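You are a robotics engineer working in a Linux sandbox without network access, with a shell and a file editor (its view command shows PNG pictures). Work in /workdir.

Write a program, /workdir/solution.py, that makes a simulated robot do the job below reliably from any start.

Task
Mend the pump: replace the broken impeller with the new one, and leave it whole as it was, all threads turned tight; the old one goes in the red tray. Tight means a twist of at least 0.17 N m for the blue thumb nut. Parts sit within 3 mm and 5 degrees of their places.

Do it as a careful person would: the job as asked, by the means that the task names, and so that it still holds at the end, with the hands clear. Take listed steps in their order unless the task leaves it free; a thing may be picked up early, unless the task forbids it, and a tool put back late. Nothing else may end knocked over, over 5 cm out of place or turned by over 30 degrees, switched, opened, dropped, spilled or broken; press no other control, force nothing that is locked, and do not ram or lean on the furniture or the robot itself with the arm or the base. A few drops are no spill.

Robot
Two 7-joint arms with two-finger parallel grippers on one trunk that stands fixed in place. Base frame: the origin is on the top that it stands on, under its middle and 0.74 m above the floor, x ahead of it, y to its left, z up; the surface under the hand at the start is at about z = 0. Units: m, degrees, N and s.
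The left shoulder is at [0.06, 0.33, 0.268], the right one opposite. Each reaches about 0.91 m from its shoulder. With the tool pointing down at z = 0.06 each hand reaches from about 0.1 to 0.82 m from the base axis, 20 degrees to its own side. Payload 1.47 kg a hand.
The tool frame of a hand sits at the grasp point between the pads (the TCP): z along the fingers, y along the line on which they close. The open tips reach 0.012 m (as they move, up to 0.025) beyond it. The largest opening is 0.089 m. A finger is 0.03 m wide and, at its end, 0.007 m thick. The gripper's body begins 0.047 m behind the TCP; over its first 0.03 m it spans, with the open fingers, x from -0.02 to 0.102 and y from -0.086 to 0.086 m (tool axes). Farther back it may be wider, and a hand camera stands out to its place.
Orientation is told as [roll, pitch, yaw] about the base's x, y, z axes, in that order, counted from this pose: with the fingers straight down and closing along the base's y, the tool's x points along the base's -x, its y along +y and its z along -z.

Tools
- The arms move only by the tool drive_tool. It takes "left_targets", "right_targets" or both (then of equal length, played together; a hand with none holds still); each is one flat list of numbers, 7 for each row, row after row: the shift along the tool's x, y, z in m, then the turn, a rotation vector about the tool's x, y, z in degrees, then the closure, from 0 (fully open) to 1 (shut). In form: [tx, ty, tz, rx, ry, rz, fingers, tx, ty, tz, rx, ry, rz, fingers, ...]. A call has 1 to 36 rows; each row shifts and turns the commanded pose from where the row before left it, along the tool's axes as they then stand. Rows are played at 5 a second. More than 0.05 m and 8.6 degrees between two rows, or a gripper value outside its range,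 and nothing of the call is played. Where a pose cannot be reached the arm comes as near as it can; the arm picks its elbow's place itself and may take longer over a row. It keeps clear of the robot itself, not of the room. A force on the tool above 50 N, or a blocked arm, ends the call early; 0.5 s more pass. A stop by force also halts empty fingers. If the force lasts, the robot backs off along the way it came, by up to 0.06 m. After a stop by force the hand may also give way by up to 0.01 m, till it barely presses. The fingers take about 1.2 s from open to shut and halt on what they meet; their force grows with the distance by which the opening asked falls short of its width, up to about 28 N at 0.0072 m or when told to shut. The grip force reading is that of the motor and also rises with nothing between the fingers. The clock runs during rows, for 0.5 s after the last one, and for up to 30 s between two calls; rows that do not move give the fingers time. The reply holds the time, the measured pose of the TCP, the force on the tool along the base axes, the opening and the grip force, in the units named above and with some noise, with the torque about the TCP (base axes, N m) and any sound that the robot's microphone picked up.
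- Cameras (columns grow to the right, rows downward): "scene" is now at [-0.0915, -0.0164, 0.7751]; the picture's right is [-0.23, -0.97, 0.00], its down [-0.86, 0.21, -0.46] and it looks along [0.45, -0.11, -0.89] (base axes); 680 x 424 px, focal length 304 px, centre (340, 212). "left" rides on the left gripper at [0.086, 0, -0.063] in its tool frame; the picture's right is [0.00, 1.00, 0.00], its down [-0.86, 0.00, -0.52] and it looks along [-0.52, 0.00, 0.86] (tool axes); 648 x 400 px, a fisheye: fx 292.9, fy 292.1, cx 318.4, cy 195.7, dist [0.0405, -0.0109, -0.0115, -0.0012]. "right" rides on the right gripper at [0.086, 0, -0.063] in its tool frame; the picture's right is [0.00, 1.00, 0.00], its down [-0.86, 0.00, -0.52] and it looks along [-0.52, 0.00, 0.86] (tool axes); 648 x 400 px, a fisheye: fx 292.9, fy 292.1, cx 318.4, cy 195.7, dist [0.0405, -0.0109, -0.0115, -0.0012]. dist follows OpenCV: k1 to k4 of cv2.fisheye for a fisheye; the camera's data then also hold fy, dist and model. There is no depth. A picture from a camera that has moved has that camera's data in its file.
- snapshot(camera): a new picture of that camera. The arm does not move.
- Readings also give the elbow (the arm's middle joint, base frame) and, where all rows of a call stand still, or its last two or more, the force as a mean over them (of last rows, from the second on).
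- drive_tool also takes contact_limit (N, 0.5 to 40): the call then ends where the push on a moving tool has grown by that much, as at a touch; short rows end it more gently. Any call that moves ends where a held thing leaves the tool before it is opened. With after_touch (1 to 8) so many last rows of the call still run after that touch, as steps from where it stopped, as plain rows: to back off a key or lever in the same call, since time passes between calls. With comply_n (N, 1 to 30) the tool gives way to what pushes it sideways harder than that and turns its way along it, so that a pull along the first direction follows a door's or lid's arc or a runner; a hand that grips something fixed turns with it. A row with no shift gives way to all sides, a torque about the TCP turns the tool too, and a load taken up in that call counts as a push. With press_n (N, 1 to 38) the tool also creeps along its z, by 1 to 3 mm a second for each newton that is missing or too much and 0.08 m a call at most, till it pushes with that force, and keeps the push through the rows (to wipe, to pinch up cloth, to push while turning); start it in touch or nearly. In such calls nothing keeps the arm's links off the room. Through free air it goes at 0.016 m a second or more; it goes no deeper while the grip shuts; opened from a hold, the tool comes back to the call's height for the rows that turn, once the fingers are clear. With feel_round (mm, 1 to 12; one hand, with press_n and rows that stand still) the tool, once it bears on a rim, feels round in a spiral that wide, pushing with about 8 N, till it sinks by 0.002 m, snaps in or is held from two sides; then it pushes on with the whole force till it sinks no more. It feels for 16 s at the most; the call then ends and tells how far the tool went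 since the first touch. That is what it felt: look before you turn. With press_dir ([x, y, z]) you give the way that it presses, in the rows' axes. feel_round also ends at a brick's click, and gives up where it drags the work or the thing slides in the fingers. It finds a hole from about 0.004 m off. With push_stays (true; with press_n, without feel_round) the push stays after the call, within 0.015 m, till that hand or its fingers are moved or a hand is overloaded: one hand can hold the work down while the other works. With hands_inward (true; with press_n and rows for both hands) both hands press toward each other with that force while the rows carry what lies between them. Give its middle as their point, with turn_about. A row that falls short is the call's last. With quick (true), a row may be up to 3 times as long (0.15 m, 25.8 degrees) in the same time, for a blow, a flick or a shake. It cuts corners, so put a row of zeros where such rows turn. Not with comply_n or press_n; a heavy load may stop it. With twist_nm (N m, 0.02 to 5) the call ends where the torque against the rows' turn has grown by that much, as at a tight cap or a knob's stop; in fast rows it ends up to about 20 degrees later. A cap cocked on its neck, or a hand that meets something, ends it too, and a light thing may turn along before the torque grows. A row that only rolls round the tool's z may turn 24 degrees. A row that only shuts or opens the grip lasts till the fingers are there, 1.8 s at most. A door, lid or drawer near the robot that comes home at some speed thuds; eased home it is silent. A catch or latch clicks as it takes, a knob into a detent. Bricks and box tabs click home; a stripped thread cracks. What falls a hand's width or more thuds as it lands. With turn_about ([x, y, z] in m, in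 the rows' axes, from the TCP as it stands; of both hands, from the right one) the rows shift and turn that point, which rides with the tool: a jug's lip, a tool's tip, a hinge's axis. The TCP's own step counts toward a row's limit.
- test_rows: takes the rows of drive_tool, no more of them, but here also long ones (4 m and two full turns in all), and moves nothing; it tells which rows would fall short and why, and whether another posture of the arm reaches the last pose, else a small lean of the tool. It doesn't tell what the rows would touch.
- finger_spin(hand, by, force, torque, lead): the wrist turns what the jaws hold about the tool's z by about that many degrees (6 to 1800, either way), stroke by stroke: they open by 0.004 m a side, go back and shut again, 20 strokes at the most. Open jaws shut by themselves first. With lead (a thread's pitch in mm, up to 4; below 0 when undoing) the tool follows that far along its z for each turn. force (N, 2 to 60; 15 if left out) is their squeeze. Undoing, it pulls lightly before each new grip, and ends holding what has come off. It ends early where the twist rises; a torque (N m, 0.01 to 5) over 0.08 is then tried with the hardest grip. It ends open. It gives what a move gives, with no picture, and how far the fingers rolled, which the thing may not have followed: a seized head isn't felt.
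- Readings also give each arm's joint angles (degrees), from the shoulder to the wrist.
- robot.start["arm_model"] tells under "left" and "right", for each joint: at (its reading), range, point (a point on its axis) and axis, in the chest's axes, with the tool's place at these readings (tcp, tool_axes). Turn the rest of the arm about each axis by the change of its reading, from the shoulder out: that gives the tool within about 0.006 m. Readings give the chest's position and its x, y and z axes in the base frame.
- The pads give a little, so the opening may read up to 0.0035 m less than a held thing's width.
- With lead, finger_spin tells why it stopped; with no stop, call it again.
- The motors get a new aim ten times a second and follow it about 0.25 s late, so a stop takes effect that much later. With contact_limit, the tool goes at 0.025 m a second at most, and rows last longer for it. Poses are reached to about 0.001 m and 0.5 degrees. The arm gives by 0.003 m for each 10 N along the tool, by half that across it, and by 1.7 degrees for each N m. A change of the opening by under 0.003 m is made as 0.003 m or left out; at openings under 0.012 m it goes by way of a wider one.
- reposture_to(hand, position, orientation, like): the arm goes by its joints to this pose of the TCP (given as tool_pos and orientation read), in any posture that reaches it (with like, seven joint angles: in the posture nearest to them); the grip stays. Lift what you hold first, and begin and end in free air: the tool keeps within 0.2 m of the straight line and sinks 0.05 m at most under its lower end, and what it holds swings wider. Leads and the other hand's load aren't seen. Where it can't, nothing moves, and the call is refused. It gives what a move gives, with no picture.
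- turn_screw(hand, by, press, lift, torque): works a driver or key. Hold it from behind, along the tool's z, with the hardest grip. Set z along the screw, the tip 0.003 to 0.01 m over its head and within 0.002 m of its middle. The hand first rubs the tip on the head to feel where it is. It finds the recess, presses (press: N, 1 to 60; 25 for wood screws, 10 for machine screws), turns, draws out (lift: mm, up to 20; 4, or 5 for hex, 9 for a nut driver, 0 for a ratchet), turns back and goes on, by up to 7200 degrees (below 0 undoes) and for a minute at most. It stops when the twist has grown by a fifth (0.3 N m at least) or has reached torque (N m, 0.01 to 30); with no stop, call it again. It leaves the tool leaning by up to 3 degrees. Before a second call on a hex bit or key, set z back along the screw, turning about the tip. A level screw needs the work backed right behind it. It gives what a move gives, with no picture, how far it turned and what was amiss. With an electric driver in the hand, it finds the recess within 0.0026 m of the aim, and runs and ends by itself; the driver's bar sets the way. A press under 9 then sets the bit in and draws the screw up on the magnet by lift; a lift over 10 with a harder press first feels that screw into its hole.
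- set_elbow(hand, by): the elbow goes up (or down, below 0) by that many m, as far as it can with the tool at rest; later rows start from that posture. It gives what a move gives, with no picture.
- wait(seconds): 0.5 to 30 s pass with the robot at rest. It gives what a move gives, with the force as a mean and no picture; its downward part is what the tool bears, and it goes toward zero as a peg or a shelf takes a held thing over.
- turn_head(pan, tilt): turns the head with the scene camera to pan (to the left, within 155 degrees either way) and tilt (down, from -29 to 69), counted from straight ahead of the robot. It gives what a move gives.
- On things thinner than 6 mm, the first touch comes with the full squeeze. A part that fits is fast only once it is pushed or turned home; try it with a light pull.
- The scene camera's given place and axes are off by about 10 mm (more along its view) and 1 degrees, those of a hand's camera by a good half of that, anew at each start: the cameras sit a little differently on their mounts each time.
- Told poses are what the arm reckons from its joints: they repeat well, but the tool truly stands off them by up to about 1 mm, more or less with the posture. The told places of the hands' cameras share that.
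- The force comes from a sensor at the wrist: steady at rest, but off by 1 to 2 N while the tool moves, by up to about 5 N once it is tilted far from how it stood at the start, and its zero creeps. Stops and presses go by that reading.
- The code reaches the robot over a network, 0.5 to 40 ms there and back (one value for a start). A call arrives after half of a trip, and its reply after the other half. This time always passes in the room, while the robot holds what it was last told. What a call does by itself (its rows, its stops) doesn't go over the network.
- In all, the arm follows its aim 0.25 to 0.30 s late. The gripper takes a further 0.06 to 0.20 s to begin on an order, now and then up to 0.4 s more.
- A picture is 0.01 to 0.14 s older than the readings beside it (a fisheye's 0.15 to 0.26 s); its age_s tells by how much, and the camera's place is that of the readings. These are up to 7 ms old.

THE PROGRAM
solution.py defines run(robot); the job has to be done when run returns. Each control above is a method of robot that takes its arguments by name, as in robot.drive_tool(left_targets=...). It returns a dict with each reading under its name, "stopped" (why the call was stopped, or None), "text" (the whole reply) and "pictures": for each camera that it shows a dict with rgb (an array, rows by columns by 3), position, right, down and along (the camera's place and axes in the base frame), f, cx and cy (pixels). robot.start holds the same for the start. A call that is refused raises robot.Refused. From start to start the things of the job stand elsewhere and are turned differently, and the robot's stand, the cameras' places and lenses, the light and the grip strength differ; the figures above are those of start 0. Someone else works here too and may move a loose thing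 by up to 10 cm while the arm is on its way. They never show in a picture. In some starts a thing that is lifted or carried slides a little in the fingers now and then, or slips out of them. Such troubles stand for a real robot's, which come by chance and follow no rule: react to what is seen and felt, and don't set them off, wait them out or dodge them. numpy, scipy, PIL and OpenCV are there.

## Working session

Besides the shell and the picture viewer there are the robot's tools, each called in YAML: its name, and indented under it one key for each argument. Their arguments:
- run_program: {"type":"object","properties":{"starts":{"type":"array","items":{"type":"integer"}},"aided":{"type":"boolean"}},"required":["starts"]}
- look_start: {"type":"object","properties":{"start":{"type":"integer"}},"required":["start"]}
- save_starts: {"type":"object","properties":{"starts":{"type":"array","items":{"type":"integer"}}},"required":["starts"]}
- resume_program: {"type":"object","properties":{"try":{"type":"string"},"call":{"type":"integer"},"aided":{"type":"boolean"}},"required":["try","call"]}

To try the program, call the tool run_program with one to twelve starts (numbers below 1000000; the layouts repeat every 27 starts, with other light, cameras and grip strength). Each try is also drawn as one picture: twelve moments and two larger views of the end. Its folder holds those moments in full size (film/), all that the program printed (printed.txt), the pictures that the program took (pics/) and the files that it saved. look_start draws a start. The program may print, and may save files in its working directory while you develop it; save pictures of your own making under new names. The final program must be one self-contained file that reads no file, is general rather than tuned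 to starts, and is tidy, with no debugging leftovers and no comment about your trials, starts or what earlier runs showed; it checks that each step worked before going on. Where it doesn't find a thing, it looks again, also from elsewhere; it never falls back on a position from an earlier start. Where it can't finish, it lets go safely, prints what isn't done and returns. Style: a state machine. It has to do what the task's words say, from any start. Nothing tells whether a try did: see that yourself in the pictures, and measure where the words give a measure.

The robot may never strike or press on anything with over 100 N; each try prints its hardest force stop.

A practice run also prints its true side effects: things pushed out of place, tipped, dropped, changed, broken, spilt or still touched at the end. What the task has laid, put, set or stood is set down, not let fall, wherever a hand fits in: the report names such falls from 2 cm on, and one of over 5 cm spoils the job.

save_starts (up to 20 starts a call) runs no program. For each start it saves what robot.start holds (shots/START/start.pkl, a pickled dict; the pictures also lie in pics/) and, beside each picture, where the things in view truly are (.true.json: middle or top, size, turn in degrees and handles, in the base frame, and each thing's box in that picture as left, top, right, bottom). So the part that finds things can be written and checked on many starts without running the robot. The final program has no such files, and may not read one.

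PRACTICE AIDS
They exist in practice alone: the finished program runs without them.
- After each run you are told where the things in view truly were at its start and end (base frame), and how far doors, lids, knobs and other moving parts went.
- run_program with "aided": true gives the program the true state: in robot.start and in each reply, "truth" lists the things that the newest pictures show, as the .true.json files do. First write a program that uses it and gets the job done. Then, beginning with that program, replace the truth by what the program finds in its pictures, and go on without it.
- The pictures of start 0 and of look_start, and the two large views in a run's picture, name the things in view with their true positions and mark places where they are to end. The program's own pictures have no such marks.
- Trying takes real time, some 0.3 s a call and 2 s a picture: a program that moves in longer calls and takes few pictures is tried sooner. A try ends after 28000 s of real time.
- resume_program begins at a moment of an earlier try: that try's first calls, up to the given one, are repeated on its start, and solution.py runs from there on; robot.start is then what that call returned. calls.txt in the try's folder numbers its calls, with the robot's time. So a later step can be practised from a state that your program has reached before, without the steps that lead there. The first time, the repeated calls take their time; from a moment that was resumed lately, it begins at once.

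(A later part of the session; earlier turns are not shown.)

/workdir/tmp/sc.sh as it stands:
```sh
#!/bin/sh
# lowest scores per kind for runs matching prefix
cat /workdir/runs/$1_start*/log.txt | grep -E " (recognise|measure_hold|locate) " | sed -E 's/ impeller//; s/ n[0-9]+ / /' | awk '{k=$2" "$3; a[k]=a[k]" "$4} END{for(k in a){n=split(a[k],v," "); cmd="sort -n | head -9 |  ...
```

```bash
cd /workdir; tmp/sc.sh 031; grep -c "> UNWIND" runs/031_*/log.txt | sed 's/.*start//; s/.log.txt//' | tr '\n' ' '; grep -h "tighten twist" runs/031_*/log.txt | awk '{print $4}' | sort -n | tr '\n' ' '
```

```text
locate housing (3): 0.59 0.76 0.82 
locate new (14): 0.63 0.85 0.85 0.86 0.86 0.87 0.87 0.88 0.89 
locate nut (9): 0.66 0.73 0.74 0.76 0.77 0.82 0.86 0.86 0.88 
locate tray (12): 0.76 0.76 0.76 0.78 0.80 0.81 0.81 0.81 0.82 
measure_hold housing (36): 0.70 0.73 0.73 0.75 0.76 0.76 0.77 0.78 0.78 
measure_hold new (13): 0.57 0.74 0.76 0.78 0.78 0.79 0.80 0.82 0.83 
measure_hold nut (68): 0.58 0.59 0.81 0.81 0.82 0.82 0.83 0.83 0.83 
recognise housing (67): 0.11 0.12 0.62 0.75 0.75 0.76 0.78 0.78 0.79 
recognise new (57): 0.00 0.00 0.62 0.62 0.74 0.81 0.82 0.82 0.82 
recognise nut (230): 0.00 0.00 0.00 0.00 0.00 0.00 0.00 0.48 0.69 
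recognise tray (14): 0.78 0.79 0.79 0.80 0.80 0.81 0.81 0.82 0.83 
112:0 114:0 123:0 124:0 125:0 126:0 127:0 128:0 130:0 131:0 132:0 133:0 0.26 0.26 0.26 0.26 0.26 0.27 0.27 0.27 0.27 0.28 0.28 0.28 0.28 0.28 0.29 0.29 0.29 0.29 0.30 0.31 0.31 0.31 0.31 0.31 0.32 0.33 0.33 0.34 0.34 0.34 
```

```bash
cd /workdir; wc -l src/*; ls runs | tail -30
```

```text
  185 src/10_geometry.py
   56 src/20_shapes.py
  201 src/30_vision.py
  175 src/35_scene.py
  122 src/38_bench.py
  170 src/40_hand.py
  347 src/50_mechanic.py
   96 src/55_threads.py
  195 src/60_job.py
   99 src/90_debug.py
 1646 total
026_start108
026_start109
026_start110
026_start112
026_start114
026_start115
026_start117
026_start118
026_start119
026_start120
026_start121
026_start122
027_start114
027_start115
028_start114
029_start114
029_start12
030_start12
031_start112
031_start114
031_start123
031_start124
031_start125
031_start126
031_start127
031_start128
031_start130
031_start131
031_start132
031_start133
```

```bash
cd /workdir; cat src/50_mechanic.py
```

```text
# ---------------------------------------------------------------- looking, fetching and setting down

CLEARANCE = 0.015
HOVER = 0.05
LOOKOUTS = [tool_pose((0.36, -0.38, 0.36), 0), tool_pose((0.36, -0.14, 0.36), 0), tool_pose((0.30, 0.06, 0.36), 40)]
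CALIBRATION = [(-120, 0.04, 0.2), (-60, -0.05, 0.17), (0, 0.05, 0.2), (0, -0.05, 0.17),
               (60, 0.05, 0.17), (120, -0.04, 0.2), (120, 0.04, 0.17)]  # wrist angle, sideways, height
IN_HAND = (0.0004, 0.0006, 0.004, 0.3, 3, 4)


def strain(tool):
    """How awkward a pose is for the arm."""
    wrist = abs(wrist_angle(tool))
    return (wrist / 120) ** 4 + np.linalg.norm(lean_of(tool)) / 4 + 120 * folding(tool) if wrist < 152 else math.inf


class Mechanic:
    """What the right hand can do with the things on the bench."""

    def __init__(self, robot, bench):
        self.robot, self.bench, self.hand = robot, bench, Hand(robot, "right")
        self.camera = Camera(robot.start["pictures"]["right"], self.hand.pose)
        self.load, self.grip = None, None  # the part in the fingers, and how they have taken it
        self.hold = None  # its pose in the tool's frame
        self.rounds = itertools.cycle([((0, 0, 0), 0), ((-0.07, 0, 0), -45), ((-0.03, -0.05, 0), 45)])

    # -------- moving

    def route(self, goal, relief):
        """Straight up, across at no more height than is needed, and straight down."""
        points = hand_points(self.hand.opening)
        if self.load:
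            points = np.vstack([points, put(self.hold, self.load.points)])
        poses = course(self.hand.aim, goal)
        needed = ndimage.maximum_filter([pose[2, 3] + max(relief.rise_needed(put(pose, points), 0.02) + CLEARANCE, 0)
                                         for pose in poses], 3)
        heights = np.minimum(np.maximum.accumulate(needed), np.maximum.accumulate(needed[::-1])[::-1])
        return [at_height(pose, z) for pose, z in zip(poses, heights)]

    def travel(self, goal):
        self.hand.move(*self.route(goal, self.bench.relief()), goal)
        self.hand.raise_elbow()

    def choose(self, options, opening, without=None, extra_cost=lambda tool: 0):
        """The best of some tool poses: with room round it, easy on the wrist, and in reach."""
        relief, ranked = self.bench.relief(without), []
        for tool in options:
            room = relief.room(put(tool, hand_points(opening)))
            roll = abs(wrist_angle(tool) - wrist_angle(self.hand.aim))
            cost = strain(tool) + extra_cost(tool) + roll / 180 + 0.02 / (max(room, 0) + 0.005)
            if room >= 0 and cost < math.inf:
                ranked.append((cost, tool))
        for _, tool in sorted(ranked, key=lambda option: option[0])[:30]:
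            across = self.route(tool, relief)
            if self.hand.reaches(*across[:-1:3], across[-1], tool):
                return tool
        return None

    def descend(self, tool):
        """Lowers the open fingers with care; tells whether they have got there."""
        return not self.hand.touch(tool, step=0.005) or self.hand.aim[2, 3] < tool[2, 3] + 0.002

    # -------- looking

    def look(self):
        self.hand.rest()
        picture = self.robot.snapshot(camera="right")["pictures"]["right"]
        view = View(self.camera, picture, self.hand.pose, self.hand.gap)
        if self.bench.pump is not None:
            self.bench.clutter = carve(self.bench.clutter, [view])
        return view

    def blindness(self, tool, points, part):
        """The share of the points that other things than the part would hide from the camera."""
        eye = (tool @ self.camera.mount)[:3, 3]
        return np.mean(nearest(self.bench.screens(part), eye, points - eye) < 1)

    def look_at(self, point, heights, unlike=None, part=None):
        """A picture from above the point, if there is a way to take one; `unlike` is a heading to keep away from."""
        points = put(part.pose, part.marks) if part else point[None]

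        def drawback(tool):
            return 20 * apart(tool, frame(point)) + 6 * self.blindness(tool, points, part)

        headings = range(0, 360, 15)
        if unlike is not None:
            headings = [heading for heading in headings if 55 < abs(wrap(heading - unlike)) < 125]
        for height in heights:
            tools = [tool_pose(point + height * UP + ahead * unit(heading), heading)
                     for heading in headings for ahead in (0, 0.04)]
            tool = self.choose(tools, self.hand.opening, extra_cost=drawback)
            if tool is not None:
                self.travel(tool)
                return [self.look()]
        return []

    def look_round(self):
        """Pictures of the whole table, from other places than the last time."""
        views, (shift, roll) = [], next(self.rounds)
        for lookout in LOOKOUTS:
            self.travel(frame(shift) @ lookout @ spin(roll))
            views.append(self.look())
        return views

    def measure_pump(self, guess, views):
        """Pictures from all round the pump give its pose and the camera's true mounting together."""
        centre, away = at_height(guess, 0)[:3, 3], outward(guess[:3, 3])
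        self.travel(tool_pose(centre + 0.34 * UP, away))
        views = [*views, self.look()]
        for wrist, sideways, height in CALIBRATION:
            tool = tool_pose(centre + sideways * unit(away - wrist + 90) + height * UP, away - wrist)
            if self.hand.reaches(tool):
                self.hand.move(tool)
                views.append(self.look())
        knobs = [solid for stud in STUDS for solid in placed(KNOB, raised(stud, BOSS_TOP))]
        leeway, mount = (0.02, 0.02, 0, 0, 0, 8), (0.006, 0.006, 0.006, 0.8, 0.8, 0.8)
        pose, _ = fit(knobs[::2], guess, views, leeway, spans=(45, 30, 15, 8), mount_leeway=mount, match=View.match_knobs)
        pose, support = fit(PLATE + HOUSING + knobs, pose, views, leeway, mount_leeway=mount)
        if support < SURE:
            raise Trouble("the pump does not look as it should")
        return pose, views

    def recognise(self, part, views):
        """Whether the part is where it is thought to be; if so, its pose is made exact."""
        leeway = STANDING if tilt(part.pose) < 1 else LYING
        pose, score = part.refine(part.pose, views, leeway, self.bench.screens(part))
        if score > SURE:
            part.pose = pose
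        return score > SURE

    def spot(self, part, views):
        """Whether the pictures show the part anywhere; if so, that is its pose."""
        pose, score = self.bench.locate(part, views)
        if score > SURE:
            part.seen_at(pose)
        return score > SURE

    def search(self, part):
        """Looks for a part where it was last seen, then round that place, and then all over the table."""
        part.place, views = ASTRAY, []
        centre = at_height(self.bench.pump if part.pose is None else part.pose, 0)[:3, 3]
        for point in [centre, centre] + [centre + 0.12 * unit(angle) for angle in range(0, 360, 90)]:
            views += self.look_at(point, (0.22, 0.3), heading_of(views[-1].tool) if len(views) == 1 else None)
            if len(views) > 1 and self.spot(part, views):
                return
        if not self.spot(part, views + self.look_round()):
            raise Trouble(f"the {part.name} is not to be found")

    def measure_hold(self, view):
        """Finds how the load now sits in the fingers; tells whether the picture shows it there."""
        pose = view.tool @ self.hold
        about = tool_pose(put(pose, self.grip.centre * UP), heading_of(view.tool))
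        pose, score = self.load.refine(pose, [view], IN_HAND, self.bench.screens(), about)
        if score > 0.5:
            self.hold = inverse(view.tool) @ pose
        return score > 0.5

    # -------- fetching

    def grasp(self, part, grip):
        self.hand.set_fingers(grip.width - SQUEEZE)
        if not -0.004 < self.hand.gap - grip.width < 0.003:
            raise Trouble(f"the fingers have not closed on the {part.name}")

    def take(self, part, grip):
        """Counts a grasped part as the load; the jaws have drawn it to their middle."""
        self.load, self.grip, self.hold, part.place = part, grip, inverse(self.hand.pose) @ part.pose, HAND
        self.hold[1, 3] -= put(self.hold, grip.centre * UP)[1]

    def plan_grip(self, part):
        """Opens the fingers for the best grip that there is room for; gives it, and the tool's pose in the part's frame."""
        def drawback(tool):
            relative = inverse(part.pose) @ tool
            if relative[2, 0] < -0.55:
                return math.inf  # with the part upright, the camera would meet the table
            later = (180 - tilt(relative)) / 2 + (strain(part.seat @ relative) if part.period == 360 else 0)
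            return later + 6 * self.blindness(tool, put(part.pose, part.marks), part)

        for grip, slack in itertools.product([part.rescue] if part.tumbled else part.grips, (0.016, 0.008)):
            tool = self.choose(part.grip_poses(grip), grip.width + slack, part, drawback)
            if tool is not None:
                self.hand.set_fingers(grip.width + slack)
                return grip, inverse(part.pose) @ tool
        raise Trouble(f"there is no room to take hold of the {part.name}")

    def approach(self, part, relative):
        """Brings the open fingers round a loose part, looking on the way; tells whether it is still there."""
        tool = part.pose @ relative
        views = self.look_at(at_height(part.pose, tool[2, 3])[:3, 3], (HOVER, 0.1, 0.16), heading_of(tool), part)
        views = [view for view in views if part.shows_in(view, part.pose, self.bench.screens(part))]
        if views and not self.recognise(part, views):
            return False
        self.travel(raised(part.pose @ relative, HOVER))
        if not self.recognise(part, views + [self.look()]):
            return False
        measured = part.pose
        self.hand.move(raised(measured @ relative, HOVER))
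        there = self.descend(measured @ relative) and self.recognise(part, [self.look()])
        there, part.pose = there and apart(part.pose, measured) < 0.0025, measured
        return there

    def pick_up(self, part):
        grip, relative = self.plan_grip(part)
        if part.place == SEAT:
            self.travel(raised(part.pose @ relative, 0.03))
            if not self.descend(part.pose @ relative):
                raise Trouble(f"something is in the way of the {part.name}")
        elif not self.approach(part, relative):
            part.place = ASTRAY
            raise Trouble(f"the {part.name} is not where it was seen")
        self.grasp(part, grip)
        self.take(part, grip)
        self.lift()

    def lift(self):
        """Draws the load straight up, till it is clear of any pins."""
        part, start = self.load, self.hand.aim
        rise = max(self.bench.relief().rise_needed(put(start @ self.hold, part.points), 0) + 0.002, 0.008)
        if self.hand.touch(raised(start, rise), force=12, step=0.004):
            self.hand.move(start)
            self.release(ASTRAY)
            raise Trouble(f"the {part.name} does not come off")

    # -------- setting down

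    def release(self, place):
        part = self.load
        part.pose, part.place, self.load = self.hand.pose @ self.hold, place, None
        self.hand.set_fingers(self.grip.width + 0.012)
        self.hand.move(raised(self.hand.aim, 0.035))

    def confirm(self, part):
        """Sees how a part that was let go has come to rest."""
        if part.tumbled or not self.recognise(part, [self.look()]):
            self.search(part)

    def landings(self, spot, level):
        """Tool poses at which the load, or else a finger, meets the level with the load over the spot."""
        points = np.vstack([put(self.hold, self.load.points), surface(fingers(self.grip.width + 0.012)) + 0.001 * UP])
        tools = []
        for pitch in range(-64, 25, 8):
            tool = pitched_tool((0, 0, 0), 0, pitch)
            tool = at_height(frame(-put(tool @ self.hold, self.load.middle)) @ tool, level - put(tool, points)[:, 2].min())
            tools += [frame((*spot[:2], 0)) @ spin(heading) @ tool for heading in range(0, 360, 15)]
        return tools

    def lower(self, tool, level):
        """Lowers the load until it bears on the level, and lets go."""
        part = self.load
        met = self.hand.touch(raised(tool, -0.008), force=3.5, step=0.003)
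        if not met or self.hand.aim[2, 3] > tool[2, 3] + 0.012:
            raise Trouble(f"the {part.name} finds no footing")
        pose = self.hand.pose @ self.hold
        self.release(LOOSE)
        if not part.tumbled:
            part.pose = part.resting(put(pose, part.middle), level, bearing(pose[:, 0]))

    def park(self):
        """Sets the load down on a bare spot, as nearly upright as the arm can turn it."""
        part = self.load
        for spot in self.bench.parking(part, self.hand.aim[:3, 3]):
            tool = self.choose(self.landings(spot, 0), self.grip.width + 0.012, extra_cost=lambda tool: tilt(tool @ self.hold))
            if tool is not None:
                self.travel(raised(tool, 0.02))
                view = self.look()
                if view.is_bare(spot, part.radius + 0.01, placed(part.shape + part.trim, view.tool @ self.hold)):
                    self.measure_hold(view)
                    self.lower(tool, 0)
                    return self.confirm(part)
        raise Trouble(f"there is no room to set the {part.name} down")

    def lay_in_tray(self):
        part, tray = self.load, self.bench.tray
        tools = [tool for along in (0, 0.025, -0.025) for tool in self.landings(put(tray.pose, (along, 0, 0)), TRAY_FLOOR)]
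        tool = self.choose(tools, self.grip.width + 0.012,
                           extra_cost=lambda tool: 20 * apart(tool @ self.hold, tray.pose) + tilt(tool @ self.hold) / 10)
        if tool is None:
            raise Trouble("the tray is out of reach")
        self.travel(raised(tool, 0.04))
        if tray.likeness(tray.pose, [self.look()], self.bench.screens(tray)) < 0.7:
            tray.place = ASTRAY
            raise Trouble("the tray is not where it was seen")
        self.lower(tool, TRAY_FLOOR)
        if not self.bench.shows_in_tray(part, self.look()):
            self.search(part)
        if not self.bench.is_in_tray(put(part.pose, part.middle)):
            raise Trouble(f"the {part.name} has not stayed in the tray")
        part.place = SCRAPPED

    def insert(self, seat, entry):
        """Lowers the load over the pins, which it meets `entry` above the seat; gives the pose that it has come to."""
        part, hand = self.load, self.hand
        tool = self.choose([seat @ spin(yaw) @ inverse(self.hold) for yaw in range(0, 360, part.period or 15)],
                           self.grip.width + 0.012)
        if tool is None:
            raise Trouble(f"the {part.name} cannot be brought to its seat")
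        seat = tool @ self.hold
        self.travel(raised(tool, entry + CLEARANCE))
        for _ in range(3):
            if not self.measure_hold(self.look()):
                raise Trouble(f"the {part.name} does not sit well in the fingers")
            tool = seat @ inverse(self.hold)
            home = tool[2, 3]
            hand.move(raised(tool, entry + 0.008))
            hand.touch(raised(tool, -0.002), force=4)
            if hand.pose[2, 3] > home + entry - 0.003:
                hand.feel_round()
            if home + 0.0015 < hand.pose[2, 3] < home + entry - 0.002:
                hand.touch(at_height(hand.pose, home - 0.002), force=12)
            if hand.pose[2, 3] < home + 0.002:
                return seat
            self.lift()
            hand.move(at_height(hand.aim, home + entry + CLEARANCE))
        raise Trouble(f"the {part.name} does not go onto its seat")

    def fit_on_pins(self, pin_top, rest=0.0):
        """Puts the load on its pins, where it comes to rest that far above its seat, and sees that it has."""
        part = self.load
        seat = self.insert(raised(part.seat, rest), pin_top - rest)
        self.release(LOOSE)
        part.pose = seat
        self.confirm(part)
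        if not part.sits_at(seat):
            raise Trouble(f"the {part.name} does not sit in its place")
        part.pose, part.place = seat, SEAT

    # -------- after trouble

    def free_hand(self):
        """Sets down what the fingers still hold, and opens them."""
        self.hand.rest()
        if self.load and self.hand.gap > self.grip.width - 0.004:
            self.lift()
            self.park()
        elif self.load:
            self.load.pose, self.load.place, self.load = self.hand.pose @ self.hold, ASTRAY, None
        if self.hand.opening < self.hand.gap - 0.002:
            self.hand.set_fingers(min(self.hand.gap + 0.012, WIDEST))

    def take_stock(self):
        """Looks over the table; what is not seen where it was is astray."""
        views = self.look_round()
        for part in self.bench.parts:
            if part.place == LOOSE and not self.recognise(part, views):
                part.place = ASTRAY
```

```bash
cd /workdir; cat src/60_job.py src/55_threads.py src/40_hand.py
```

```text
# ---------------------------------------------------------------- the job

PATIENCE = 12  # how often a state may be entered
# A tool pose and joint angles for each arm: the left out of the way, the right ready for work.
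LEFT_REST = tool_pose((0.26, 0.30, 0.52), 205), [55, -42, -18, 98, -14, 122, -120]
RIGHT_REST = tool_pose((0.39, 0, 0.38), 45), [45, 0, 0, 88, 0, 88, 0]  # with the upper arm upright


class State(enum.Enum):
    READY_ARMS = "getting the arms ready"
    UNWIND = "unwinding the arm"
    SURVEY = "finding the pump"
    SEARCH = "looking for a part"
    SET_RIGHT = "standing a fallen part up"
    REMOVE_NUT = "taking a nut off"
    REMOVE_HOUSING = "taking the housing off"
    SCRAP_OLD = "putting the old impeller in the tray"
    FIT_NEW = "fitting the new impeller"
    FIT_HOUSING = "putting the housing back"
    PLACE_NUT = "putting a nut on its stud"
    RUN_DOWN = "screwing a nut down"
    TIGHTEN = "tightening a nut"
    INSPECT = "looking the work over"
    RECOVER = "recovering"
    FINISH = "finishing"


class Job:
    """The state machine. Each state does one piece of work and checks it; what is left to do decides the next."""

    def __init__(self, robot):
        self.robot, self.bench = robot, Bench()
        self.mechanic = Mechanic(robot, self.bench)
        self.hand = self.mechanic.hand
        self.tight, self.inspected = set(), False

    def run(self, state=State.READY_ARMS):
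        visits = collections.Counter()
        while state is not State.FINISH and visits[state] < PATIENCE:
            visits[state] += state is not State.UNWIND
            try:
                getattr(self, state.name.lower())()
                state = self.next_state(state)
            except (Trouble, self.robot.Refused) as trouble:
                print(f"While {state.value}: {trouble}")
                state = State.RECOVER
        self.finish()

    def next_state(self, last):
        bench = self.bench
        opening = bench.new.place != SEAT
        due = {State.UNWIND: self.hand.wrung > 65 and last is not State.UNWIND,
               State.SURVEY: bench.pump is None,
               State.SEARCH: bench.lying(ASTRAY),
               State.SET_RIGHT: bench.fallen(),
               State.REMOVE_NUT: (opening or bench.housing.place != SEAT) and self.nuts(SEAT),
               State.REMOVE_HOUSING: opening and bench.housing.place == SEAT,
               State.SCRAP_OLD: bench.old.place != SCRAPPED,
               State.FIT_NEW: opening,
               State.FIT_HOUSING: bench.housing.place != SEAT,
               State.RUN_DOWN: self.raised_nuts(),
               State.PLACE_NUT: self.nuts(LOOSE),
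               State.TIGHTEN: len(self.tight) < len(bench.nuts),
               State.INSPECT: not self.inspected}
        return next((state for state in due if due[state]), State.FINISH)

    def nuts(self, place):
        return [nut for nut in self.bench.nuts if nut.place == place]

    def raised_nuts(self):
        return [nut for nut in self.nuts(SEAT) if nut.pose[2, 3] > nut.seat[2, 3] + 0.003]

    # -------- the states

    def ready_arms(self):
        left, right = Hand(self.robot, "left"), self.hand
        left.play(leg(left.aim, at_height(left.aim, 0.45), roll=0), opening=0.02)
        left.reposture(*LEFT_REST)
        right.play(leg(right.aim, at_height(right.aim, 0.4), roll=0))
        right.reposture(*RIGHT_REST)

    def unwind(self):
        self.mechanic.travel(RIGHT_REST[0])
        for _ in range(3):
            if self.hand.wrung > 30:
                with contextlib.suppress(self.robot.Refused):
                    self.hand.reposture(*RIGHT_REST)

    def survey(self):
        mechanic, bench = self.mechanic, self.bench
        views = mechanic.look_round()
        mechanic.camera.learn_table(views)
        guess = find_pump(views)
        if guess is None:
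            raise Trouble("the pump is not to be found")
        pose, views = mechanic.measure_pump(guess, views)
        bench.place_pump(pose)
        bench.clutter = carve(bench.clutter, views)
        bench.account_for(bench.solids())
        for part in bench.lying(ASTRAY):
            mechanic.spot(part, views)
            bench.account_for(part.solids)

    def search(self):
        part = self.bench.lying(ASTRAY)[0]
        self.mechanic.search(part)
        self.bench.account_for(part.solids)

    def set_right(self):
        self.mechanic.pick_up(self.bench.fallen()[0])
        self.mechanic.park()

    def remove_nut(self):
        Spanner(self.mechanic, self.nuts(SEAT)[0]).unscrew()
        self.mechanic.park()

    def remove_housing(self):
        self.mechanic.pick_up(self.bench.housing)
        self.mechanic.park()

    def scrap_old(self):
        self.mechanic.pick_up(self.bench.old)
        self.mechanic.lay_in_tray()

    def fit_new(self):
        self.mechanic.pick_up(self.bench.new)
        if self.mechanic.grip is HUB:  # too short a hold to go far with: it is only to get it out of a tight spot
            self.mechanic.park()
        else:
            self.mechanic.fit_on_pins(SHAFT_TOP)

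    def fit_housing(self):
        self.mechanic.pick_up(self.bench.housing)
        self.mechanic.fit_on_pins(STUD_TOP)

    def place_nut(self):
        self.mechanic.pick_up(self.nuts(LOOSE)[0])
        self.mechanic.fit_on_pins(STUD_TOP - BOSS_TOP, rest=THREAD)

    def run_down(self):
        nut = self.raised_nuts()[0]
        spanner = Spanner(self.mechanic, nut)
        if not spanner.run_down():
            spanner.unscrew()
            raise Trouble("the nut does not run down its thread")
        nut.pose = nut.seat
        spanner.let_go()

    def tighten(self):
        nut = next(nut for nut in self.bench.nuts if nut not in self.tight)
        spanner = Spanner(self.mechanic, nut)
        twist_held = spanner.tighten()
        spanner.let_go()
        if twist_held < 1.2 * TIGHT:
            raise Trouble("the nut is not tight yet")
        self.tight.add(nut)

    def inspect(self):
        mechanic, bench = self.mechanic, self.bench
        views = mechanic.look_at(bench.tray.pose[:3, 3], (0.15, 0.22, 0.3), part=bench.tray) or mechanic.look_round()
        if not any(bench.shows_in_tray(bench.old, view) for view in views):
            bench.old.place = bench.tray.place = ASTRAY
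            raise Trouble("the old impeller is not to be seen in the tray")
        views = mechanic.look_at(bench.pump[:3, 3], (0.12, 0.2))
        views += mechanic.look_at(bench.pump[:3, 3], (0.12, 0.2), unlike=heading_of(self.hand.aim))
        for part in (bench.housing, *bench.nuts):
            if not (views and mechanic.recognise(part, views) and part.sits_at(part.seat)):
                raise Trouble(f"the {part.name} does not sit in its place")
            part.pose = part.seat
        self.inspected = True

    def recover(self):
        self.mechanic.free_hand()
        self.mechanic.take_stock()

    def finish(self):
        """Empties the hand, takes it out of the way, and tells what is not done."""
        bench, hand = self.bench, self.hand
        with contextlib.suppress(Trouble, self.robot.Refused):
            self.mechanic.free_hand()
        with contextlib.suppress(Trouble, self.robot.Refused):
            if self.mechanic.load:
                hand.touch(at_height(hand.aim, 0.0), force=3.5, step=0.005)
                self.mechanic.release(LOOSE)
            self.mechanic.travel(LOOKOUTS[1])
        wanted = {part: SCRAPPED if part is bench.old else SEAT for part in bench.parts if part is not bench.tray}
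        undone = [f"{part.name} {part.place}, not {place}" for part, place in wanted.items() if part.place != place]
        undone += ["nut not tightened" for nut in bench.nuts if nut not in self.tight]
        print("Not done: " + "; ".join(undone) + "." if undone else "The pump is mended.")


def run(robot):
    Job(robot).run()


# ---------------------------------------------------------------- the threads

SWEEPS = [(-144, 144), (-144, 96), (-96, 144), (-96, 96), (-144, 48), (-48, 144), (-48, 48)]  # of the wrist angle
NUT_OPENING = 0.034
SNUG, TIGHT, FIRM = 0.1, 0.17, 0.26  # N m: where a nut bears, what the task asks, and what is aimed at


class Spanner:
    """Turns one thumb nut on its stud, stroke by stroke. A growing wrist angle tightens it."""

    def __init__(self, mechanic, nut):
        self.mechanic, self.hand, self.nut = mechanic, mechanic.hand, nut
        self.low, self.high = next((sweep for sweep in SWEEPS if self.has_room(*sweep)), (0, 0))
        if self.low == self.high:
            raise Trouble("there is no room to turn the nut")
        self.strokes = range(math.ceil(2 * 360 * THREAD / PITCH / (self.high - self.low)))
        self.idle_force, self.idle_torque = 0.0, 0.0  # what the wrist reads with open fingers

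    @property
    def height(self):
        return self.nut.pose[2, 3] - self.nut.seat[2, 3]

    def tool(self, wrist, height):
        """The grip on the nut at some height above its seat, with the finger tips well clear of the housing."""
        tips = max(height + KNURL.centre - DEPTH, 0.0035)
        return upright_tool(put(self.nut.seat, (tips + finger_reach(KNURL.width)) * UP), wrist)

    def has_room(self, low, high):
        tools, relief = [self.tool(wrist, 0) for wrist in range(low, high + 1, 24)], self.mechanic.bench.relief()
        return (all(relief.rise_needed(put(tool, surface(WRIST, 0.02)), 0.01) < 0 for tool in tools)
                and self.hand.reaches(raised(tools[0], 0.05), *tools[::2], tools[-1]))

    def take_hold(self, wrist):
        """Opens the fingers, rolls to the wrist angle and grips the nut."""
        start, end = self.tool(wrist_angle(self.hand.aim), self.height), self.tool(wrist, self.height)
        if apart(self.hand.aim, start) > 0.003 or self.hand.aim[2, 3] > start[2, 3] + 0.012:
            self.hand.set_fingers(NUT_OPENING + 0.006)
            self.mechanic.travel(raised(end, 0.03))
            if not self.mechanic.descend(end):
                raise Trouble("something is in the way of the nut")
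        else:
            self.hand.play([self.hand.aim] + leg(self.hand.aim, start) + leg(start, end, turn=24), NUT_OPENING)
        self.idle_force, self.idle_torque = self.hand.read("force")[2], self.hand.read("ft_torque")[2]
        self.mechanic.grasp(self.nut, KNURL)

    def turn(self, wrist, **limit):
        """Rolls to the wrist angle, following the thread; tells whether the twist rose to the limit."""
        start, before = self.hand.aim, wrist_angle(self.hand.aim)
        end = raised(start @ spin(wrist - before), PITCH * (before - wrist) / 360)
        stopped = self.hand.play(leg(start, end, turn=24), **limit)
        sunk = PITCH * (wrist_angle(self.hand.aim) - before) / 360
        self.nut.pose = raised(self.nut.seat, np.clip(self.height - sunk, 0, THREAD))
        return stopped

    def unscrew(self):
        """Ends holding the nut, once a light pull shows that it has left the thread."""
        for _ in self.strokes:
            self.take_hold(self.high)
            self.turn(self.low)
            if self.height > THREAD - PITCH / 2 and self.comes_away():
                self.mechanic.take(self.nut, KNURL)
                return self.mechanic.lift()
        raise Trouble("the nut does not come off its thread")

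    def comes_away(self):
        hold = inverse(self.hand.pose) @ self.nut.pose
        self.hand.play([raised(self.hand.aim, 0.003)] * 3)
        free = self.hand.read("force")[2] - self.idle_force > -2.5
        if free:
            self.nut.pose = self.hand.pose @ hold
        return free

    def run_down(self):
        """Turns the nut until it meets resistance; tells whether that is where it should bear on the housing."""
        for _ in self.strokes:
            self.take_hold(self.low)
            if self.turn(self.high, twist_nm=SNUG):
                return self.height < 0.0015
        return False

    def tighten(self):
        """Turns on by small steps and gives the greatest twist that the nut has withstood."""
        self.take_hold(self.low)
        greatest = 0.0
        for wrist in range(self.low + 5, self.high, 5):
            self.turn(wrist)
            greatest = max(greatest, self.hand.read("ft_torque")[2] - self.idle_torque)
            if greatest >= FIRM:
                break
        return greatest

    def let_go(self):
        self.hand.set_fingers(NUT_OPENING + 0.006)
        self.hand.move(raised(self.hand.aim, 0.035))


# ---------------------------------------------------------------- the arm

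WIDEST = 0.089
SQUEEZE = 0.008  # by how much the opening asked falls short of a part's width, for the full grip


class Trouble(Exception):
    """A step has not worked out."""


def outward(point):
    return bearing(point - SHOULDER)


def wrist_angle(tool):
    """The last joint's angle: zero where the camera points away from the shoulder."""
    return wrap(outward(tool[:3, 3]) - heading_of(tool))


def folding(tool):
    """By how much the wrist comes nearer to the shoulder than the elbow easily bends."""
    ahead = np.cross(tool[:3, 2], unit(outward(tool[:3, 3]) + 90))
    wrist = tool[:3, 3] - 0.247 * tool[:3, 2] - 0.076 * ahead
    return max(0.15 - np.linalg.norm(wrist - SHOULDER - 0.268 * UP), 0)


def upright_tool(point, wrist):
    return tool_pose(point, outward(point) - wrist)


def leg(start, end, step=0.045, turn=8.0, roll=None):
    """Poses along a straight line, rolling the way that keeps the wrist within its range."""
    if roll is None:
        roll = wrap(outward(end[:3, 3]) - outward(start[:3, 3])) + wrist_angle(start) - wrist_angle(end)
    shift, lean = end[:3, 3] - start[:3, 3], lean_of(end) - lean_of(start)
    count = math.ceil(max(np.linalg.norm(shift) / step, (abs(roll) + np.linalg.norm(lean)) / turn, 1) - 1e-6)
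    return [tool_pose(start[:3, 3] + share * shift, heading_of(start) + share * roll, lean_of(start) + share * lean)
            for share in np.arange(1, count + 1) / count]


def course(start, end):
    """Like a leg, but bent round the arms' bases and the mast."""
    poses = leg(start, end, step=0.03)
    for post in map(frame, POSTS):
        berth = min(0.19, apart(start, post), apart(end, post))
        for pose in poses:
            pose[:2, 3] = post[:2, 3] + (pose - post)[:2, 3] * max(1, berth / apart(pose, post))
    return [start, *poses]


def difference(start, end):
    """The step from one pose to another, in millimetres and degrees."""
    step = inverse(start) @ end
    return np.array([*step[:3, 3] * 1000, *rotation_vector(step)])


def on_line(poses, pose):
    """The pose that lies nearest to the given one on a path of like steps."""
    near = min(poses, key=lambda other: np.linalg.norm(difference(other, pose)))
    step = difference(poses[-2], poses[-1])
    rest = step * (difference(near, pose) @ step) / (step @ step + 1e-9)
    return near @ frame(rest[:3] / 1000, rotation(rest[3:]))


class Hand:
    """One arm, with the pose and the opening that it was last told."""

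    def __init__(self, robot, side):
        self.robot, self.side, self.reply = robot, side, robot.start
        self.aim, self.opening = self.pose, WIDEST

    def read(self, name):
        return self.reply[f"{self.side}_{name}"]

    @property
    def pose(self):
        axes = Rotation.from_euler("xyz", self.read("orientation"), degrees=True).as_matrix()
        return tool_pose(self.read("tool_pos"), 180, rotation_vector(axes))

    @property
    def gap(self):
        return self.read("finger_gap")

    @property
    def wrung(self):
        """How far the upper arm is turned about itself; this creeps up as the arm picks its own elbow."""
        return abs(self.read("joint angles")[2])

    def rows(self, poses):
        """The rows for the poses, and where they end. Rows count in tenths of a millimetre, so the rest is carried on."""
        numbers, aim = [], self.aim
        for pose in poses:
            step = inverse(aim) @ pose
            row = np.round([*step[:3, 3], *rotation_vector(step), np.clip(1 - self.opening / WIDEST, 0, 1)], 4)
            numbers, aim = numbers + row.tolist(), aim @ twist(row[:6])
        return {f"{self.side}_targets": numbers}, aim

    def play(self, poses, opening=None, **limit):
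        """Drives through the poses; tells whether the force or twist given as a limit ended that early."""
        self.opening = self.opening if opening is None else opening
        for first in range(0, len(poses), 36):
            batch, start = poses[first:first + 36], self.aim
            rows, end = self.rows(batch)
            self.reply = self.robot.drive_tool(**rows, **limit)
            self.aim, stopped = end, self.reply["stopped"]
            if stopped and "as far along as the tool got" in stopped:
                self.aim = on_line([start, *batch], self.pose)
            elif stopped:
                self.aim = self.pose
            elif np.linalg.norm(difference(end, self.pose)) > 8:
                self.back_out([start, *batch])
                stopped = "the arm falls short of its aim"
            if stopped and limit and "asked" in stopped:
                return True
            if stopped:
                raise Trouble(stopped)
        return False

    def back_out(self, poses):
        """Goes back a little along the way that it came, from where the arm could go no farther."""
        self.aim = self.pose
        reached = np.argmin([np.linalg.norm(difference(pose, self.aim)) for pose in poses])
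        rows, _ = self.rows(self.path([poses[max(reached - 2, 0)]]))
        self.reply = self.robot.drive_tool(**rows)
        self.aim = self.pose

    def path(self, goals, **pace):
        poses = [self.aim]
        for goal in goals:
            poses += leg(poses[-1], goal, **pace)
        return poses[1:]

    def move(self, *goals):
        self.play(self.path(goals))

    def touch(self, goal, force=5.0, step=0.002):
        """Moves slowly toward the goal; tells whether something was met on the way."""
        return self.play(self.path([goal], step=step), contact_limit=force)

    def set_fingers(self, opening):
        self.play([self.aim], opening)

    def rest(self):
        """Lets the arm come to rest. Rows only add up steps, so the readings correct the idea of where they have led."""
        self.reply = self.robot.wait(seconds=0.5)
        self.aim = self.aim @ twist(0.5 * difference(self.aim, self.pose) * (0.001, 0.001, 0.001, 1, 1, 1))

    def feel_round(self):
        """Presses down and feels round for the hole."""
        rows, _ = self.rows([self.aim] * 3)
        self.reply = self.robot.drive_tool(**rows, press_n=10, feel_round=4, press_dir=(-self.aim[2, :3]).tolist())
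        self.aim = self.pose
        if "left the tool" in (self.reply["stopped"] or ""):
            raise Trouble(self.reply["stopped"])

    def reaches(self, *goals):
        rows, _ = self.rows(self.path(goals, step=0.15, turn=45))
        return "every row is in reach" in self.robot.test_rows(**rows)["text"]

    def raise_elbow(self):
        if self.wrung > 40:
            self.reply = self.robot.set_elbow(hand=self.side, by=0.3)

    def reposture(self, goal, like):
        angles = Rotation.from_matrix(goal[:3, :3] @ tool_pose((0, 0, 0), 180)[:3, :3].T).as_euler("xyz", degrees=True)
        self.reply = self.robot.reposture_to(hand=self.side, position=goal[:3, 3].tolist(),
                                             orientation=angles.tolist(), like=like)
        self.aim = self.pose
```

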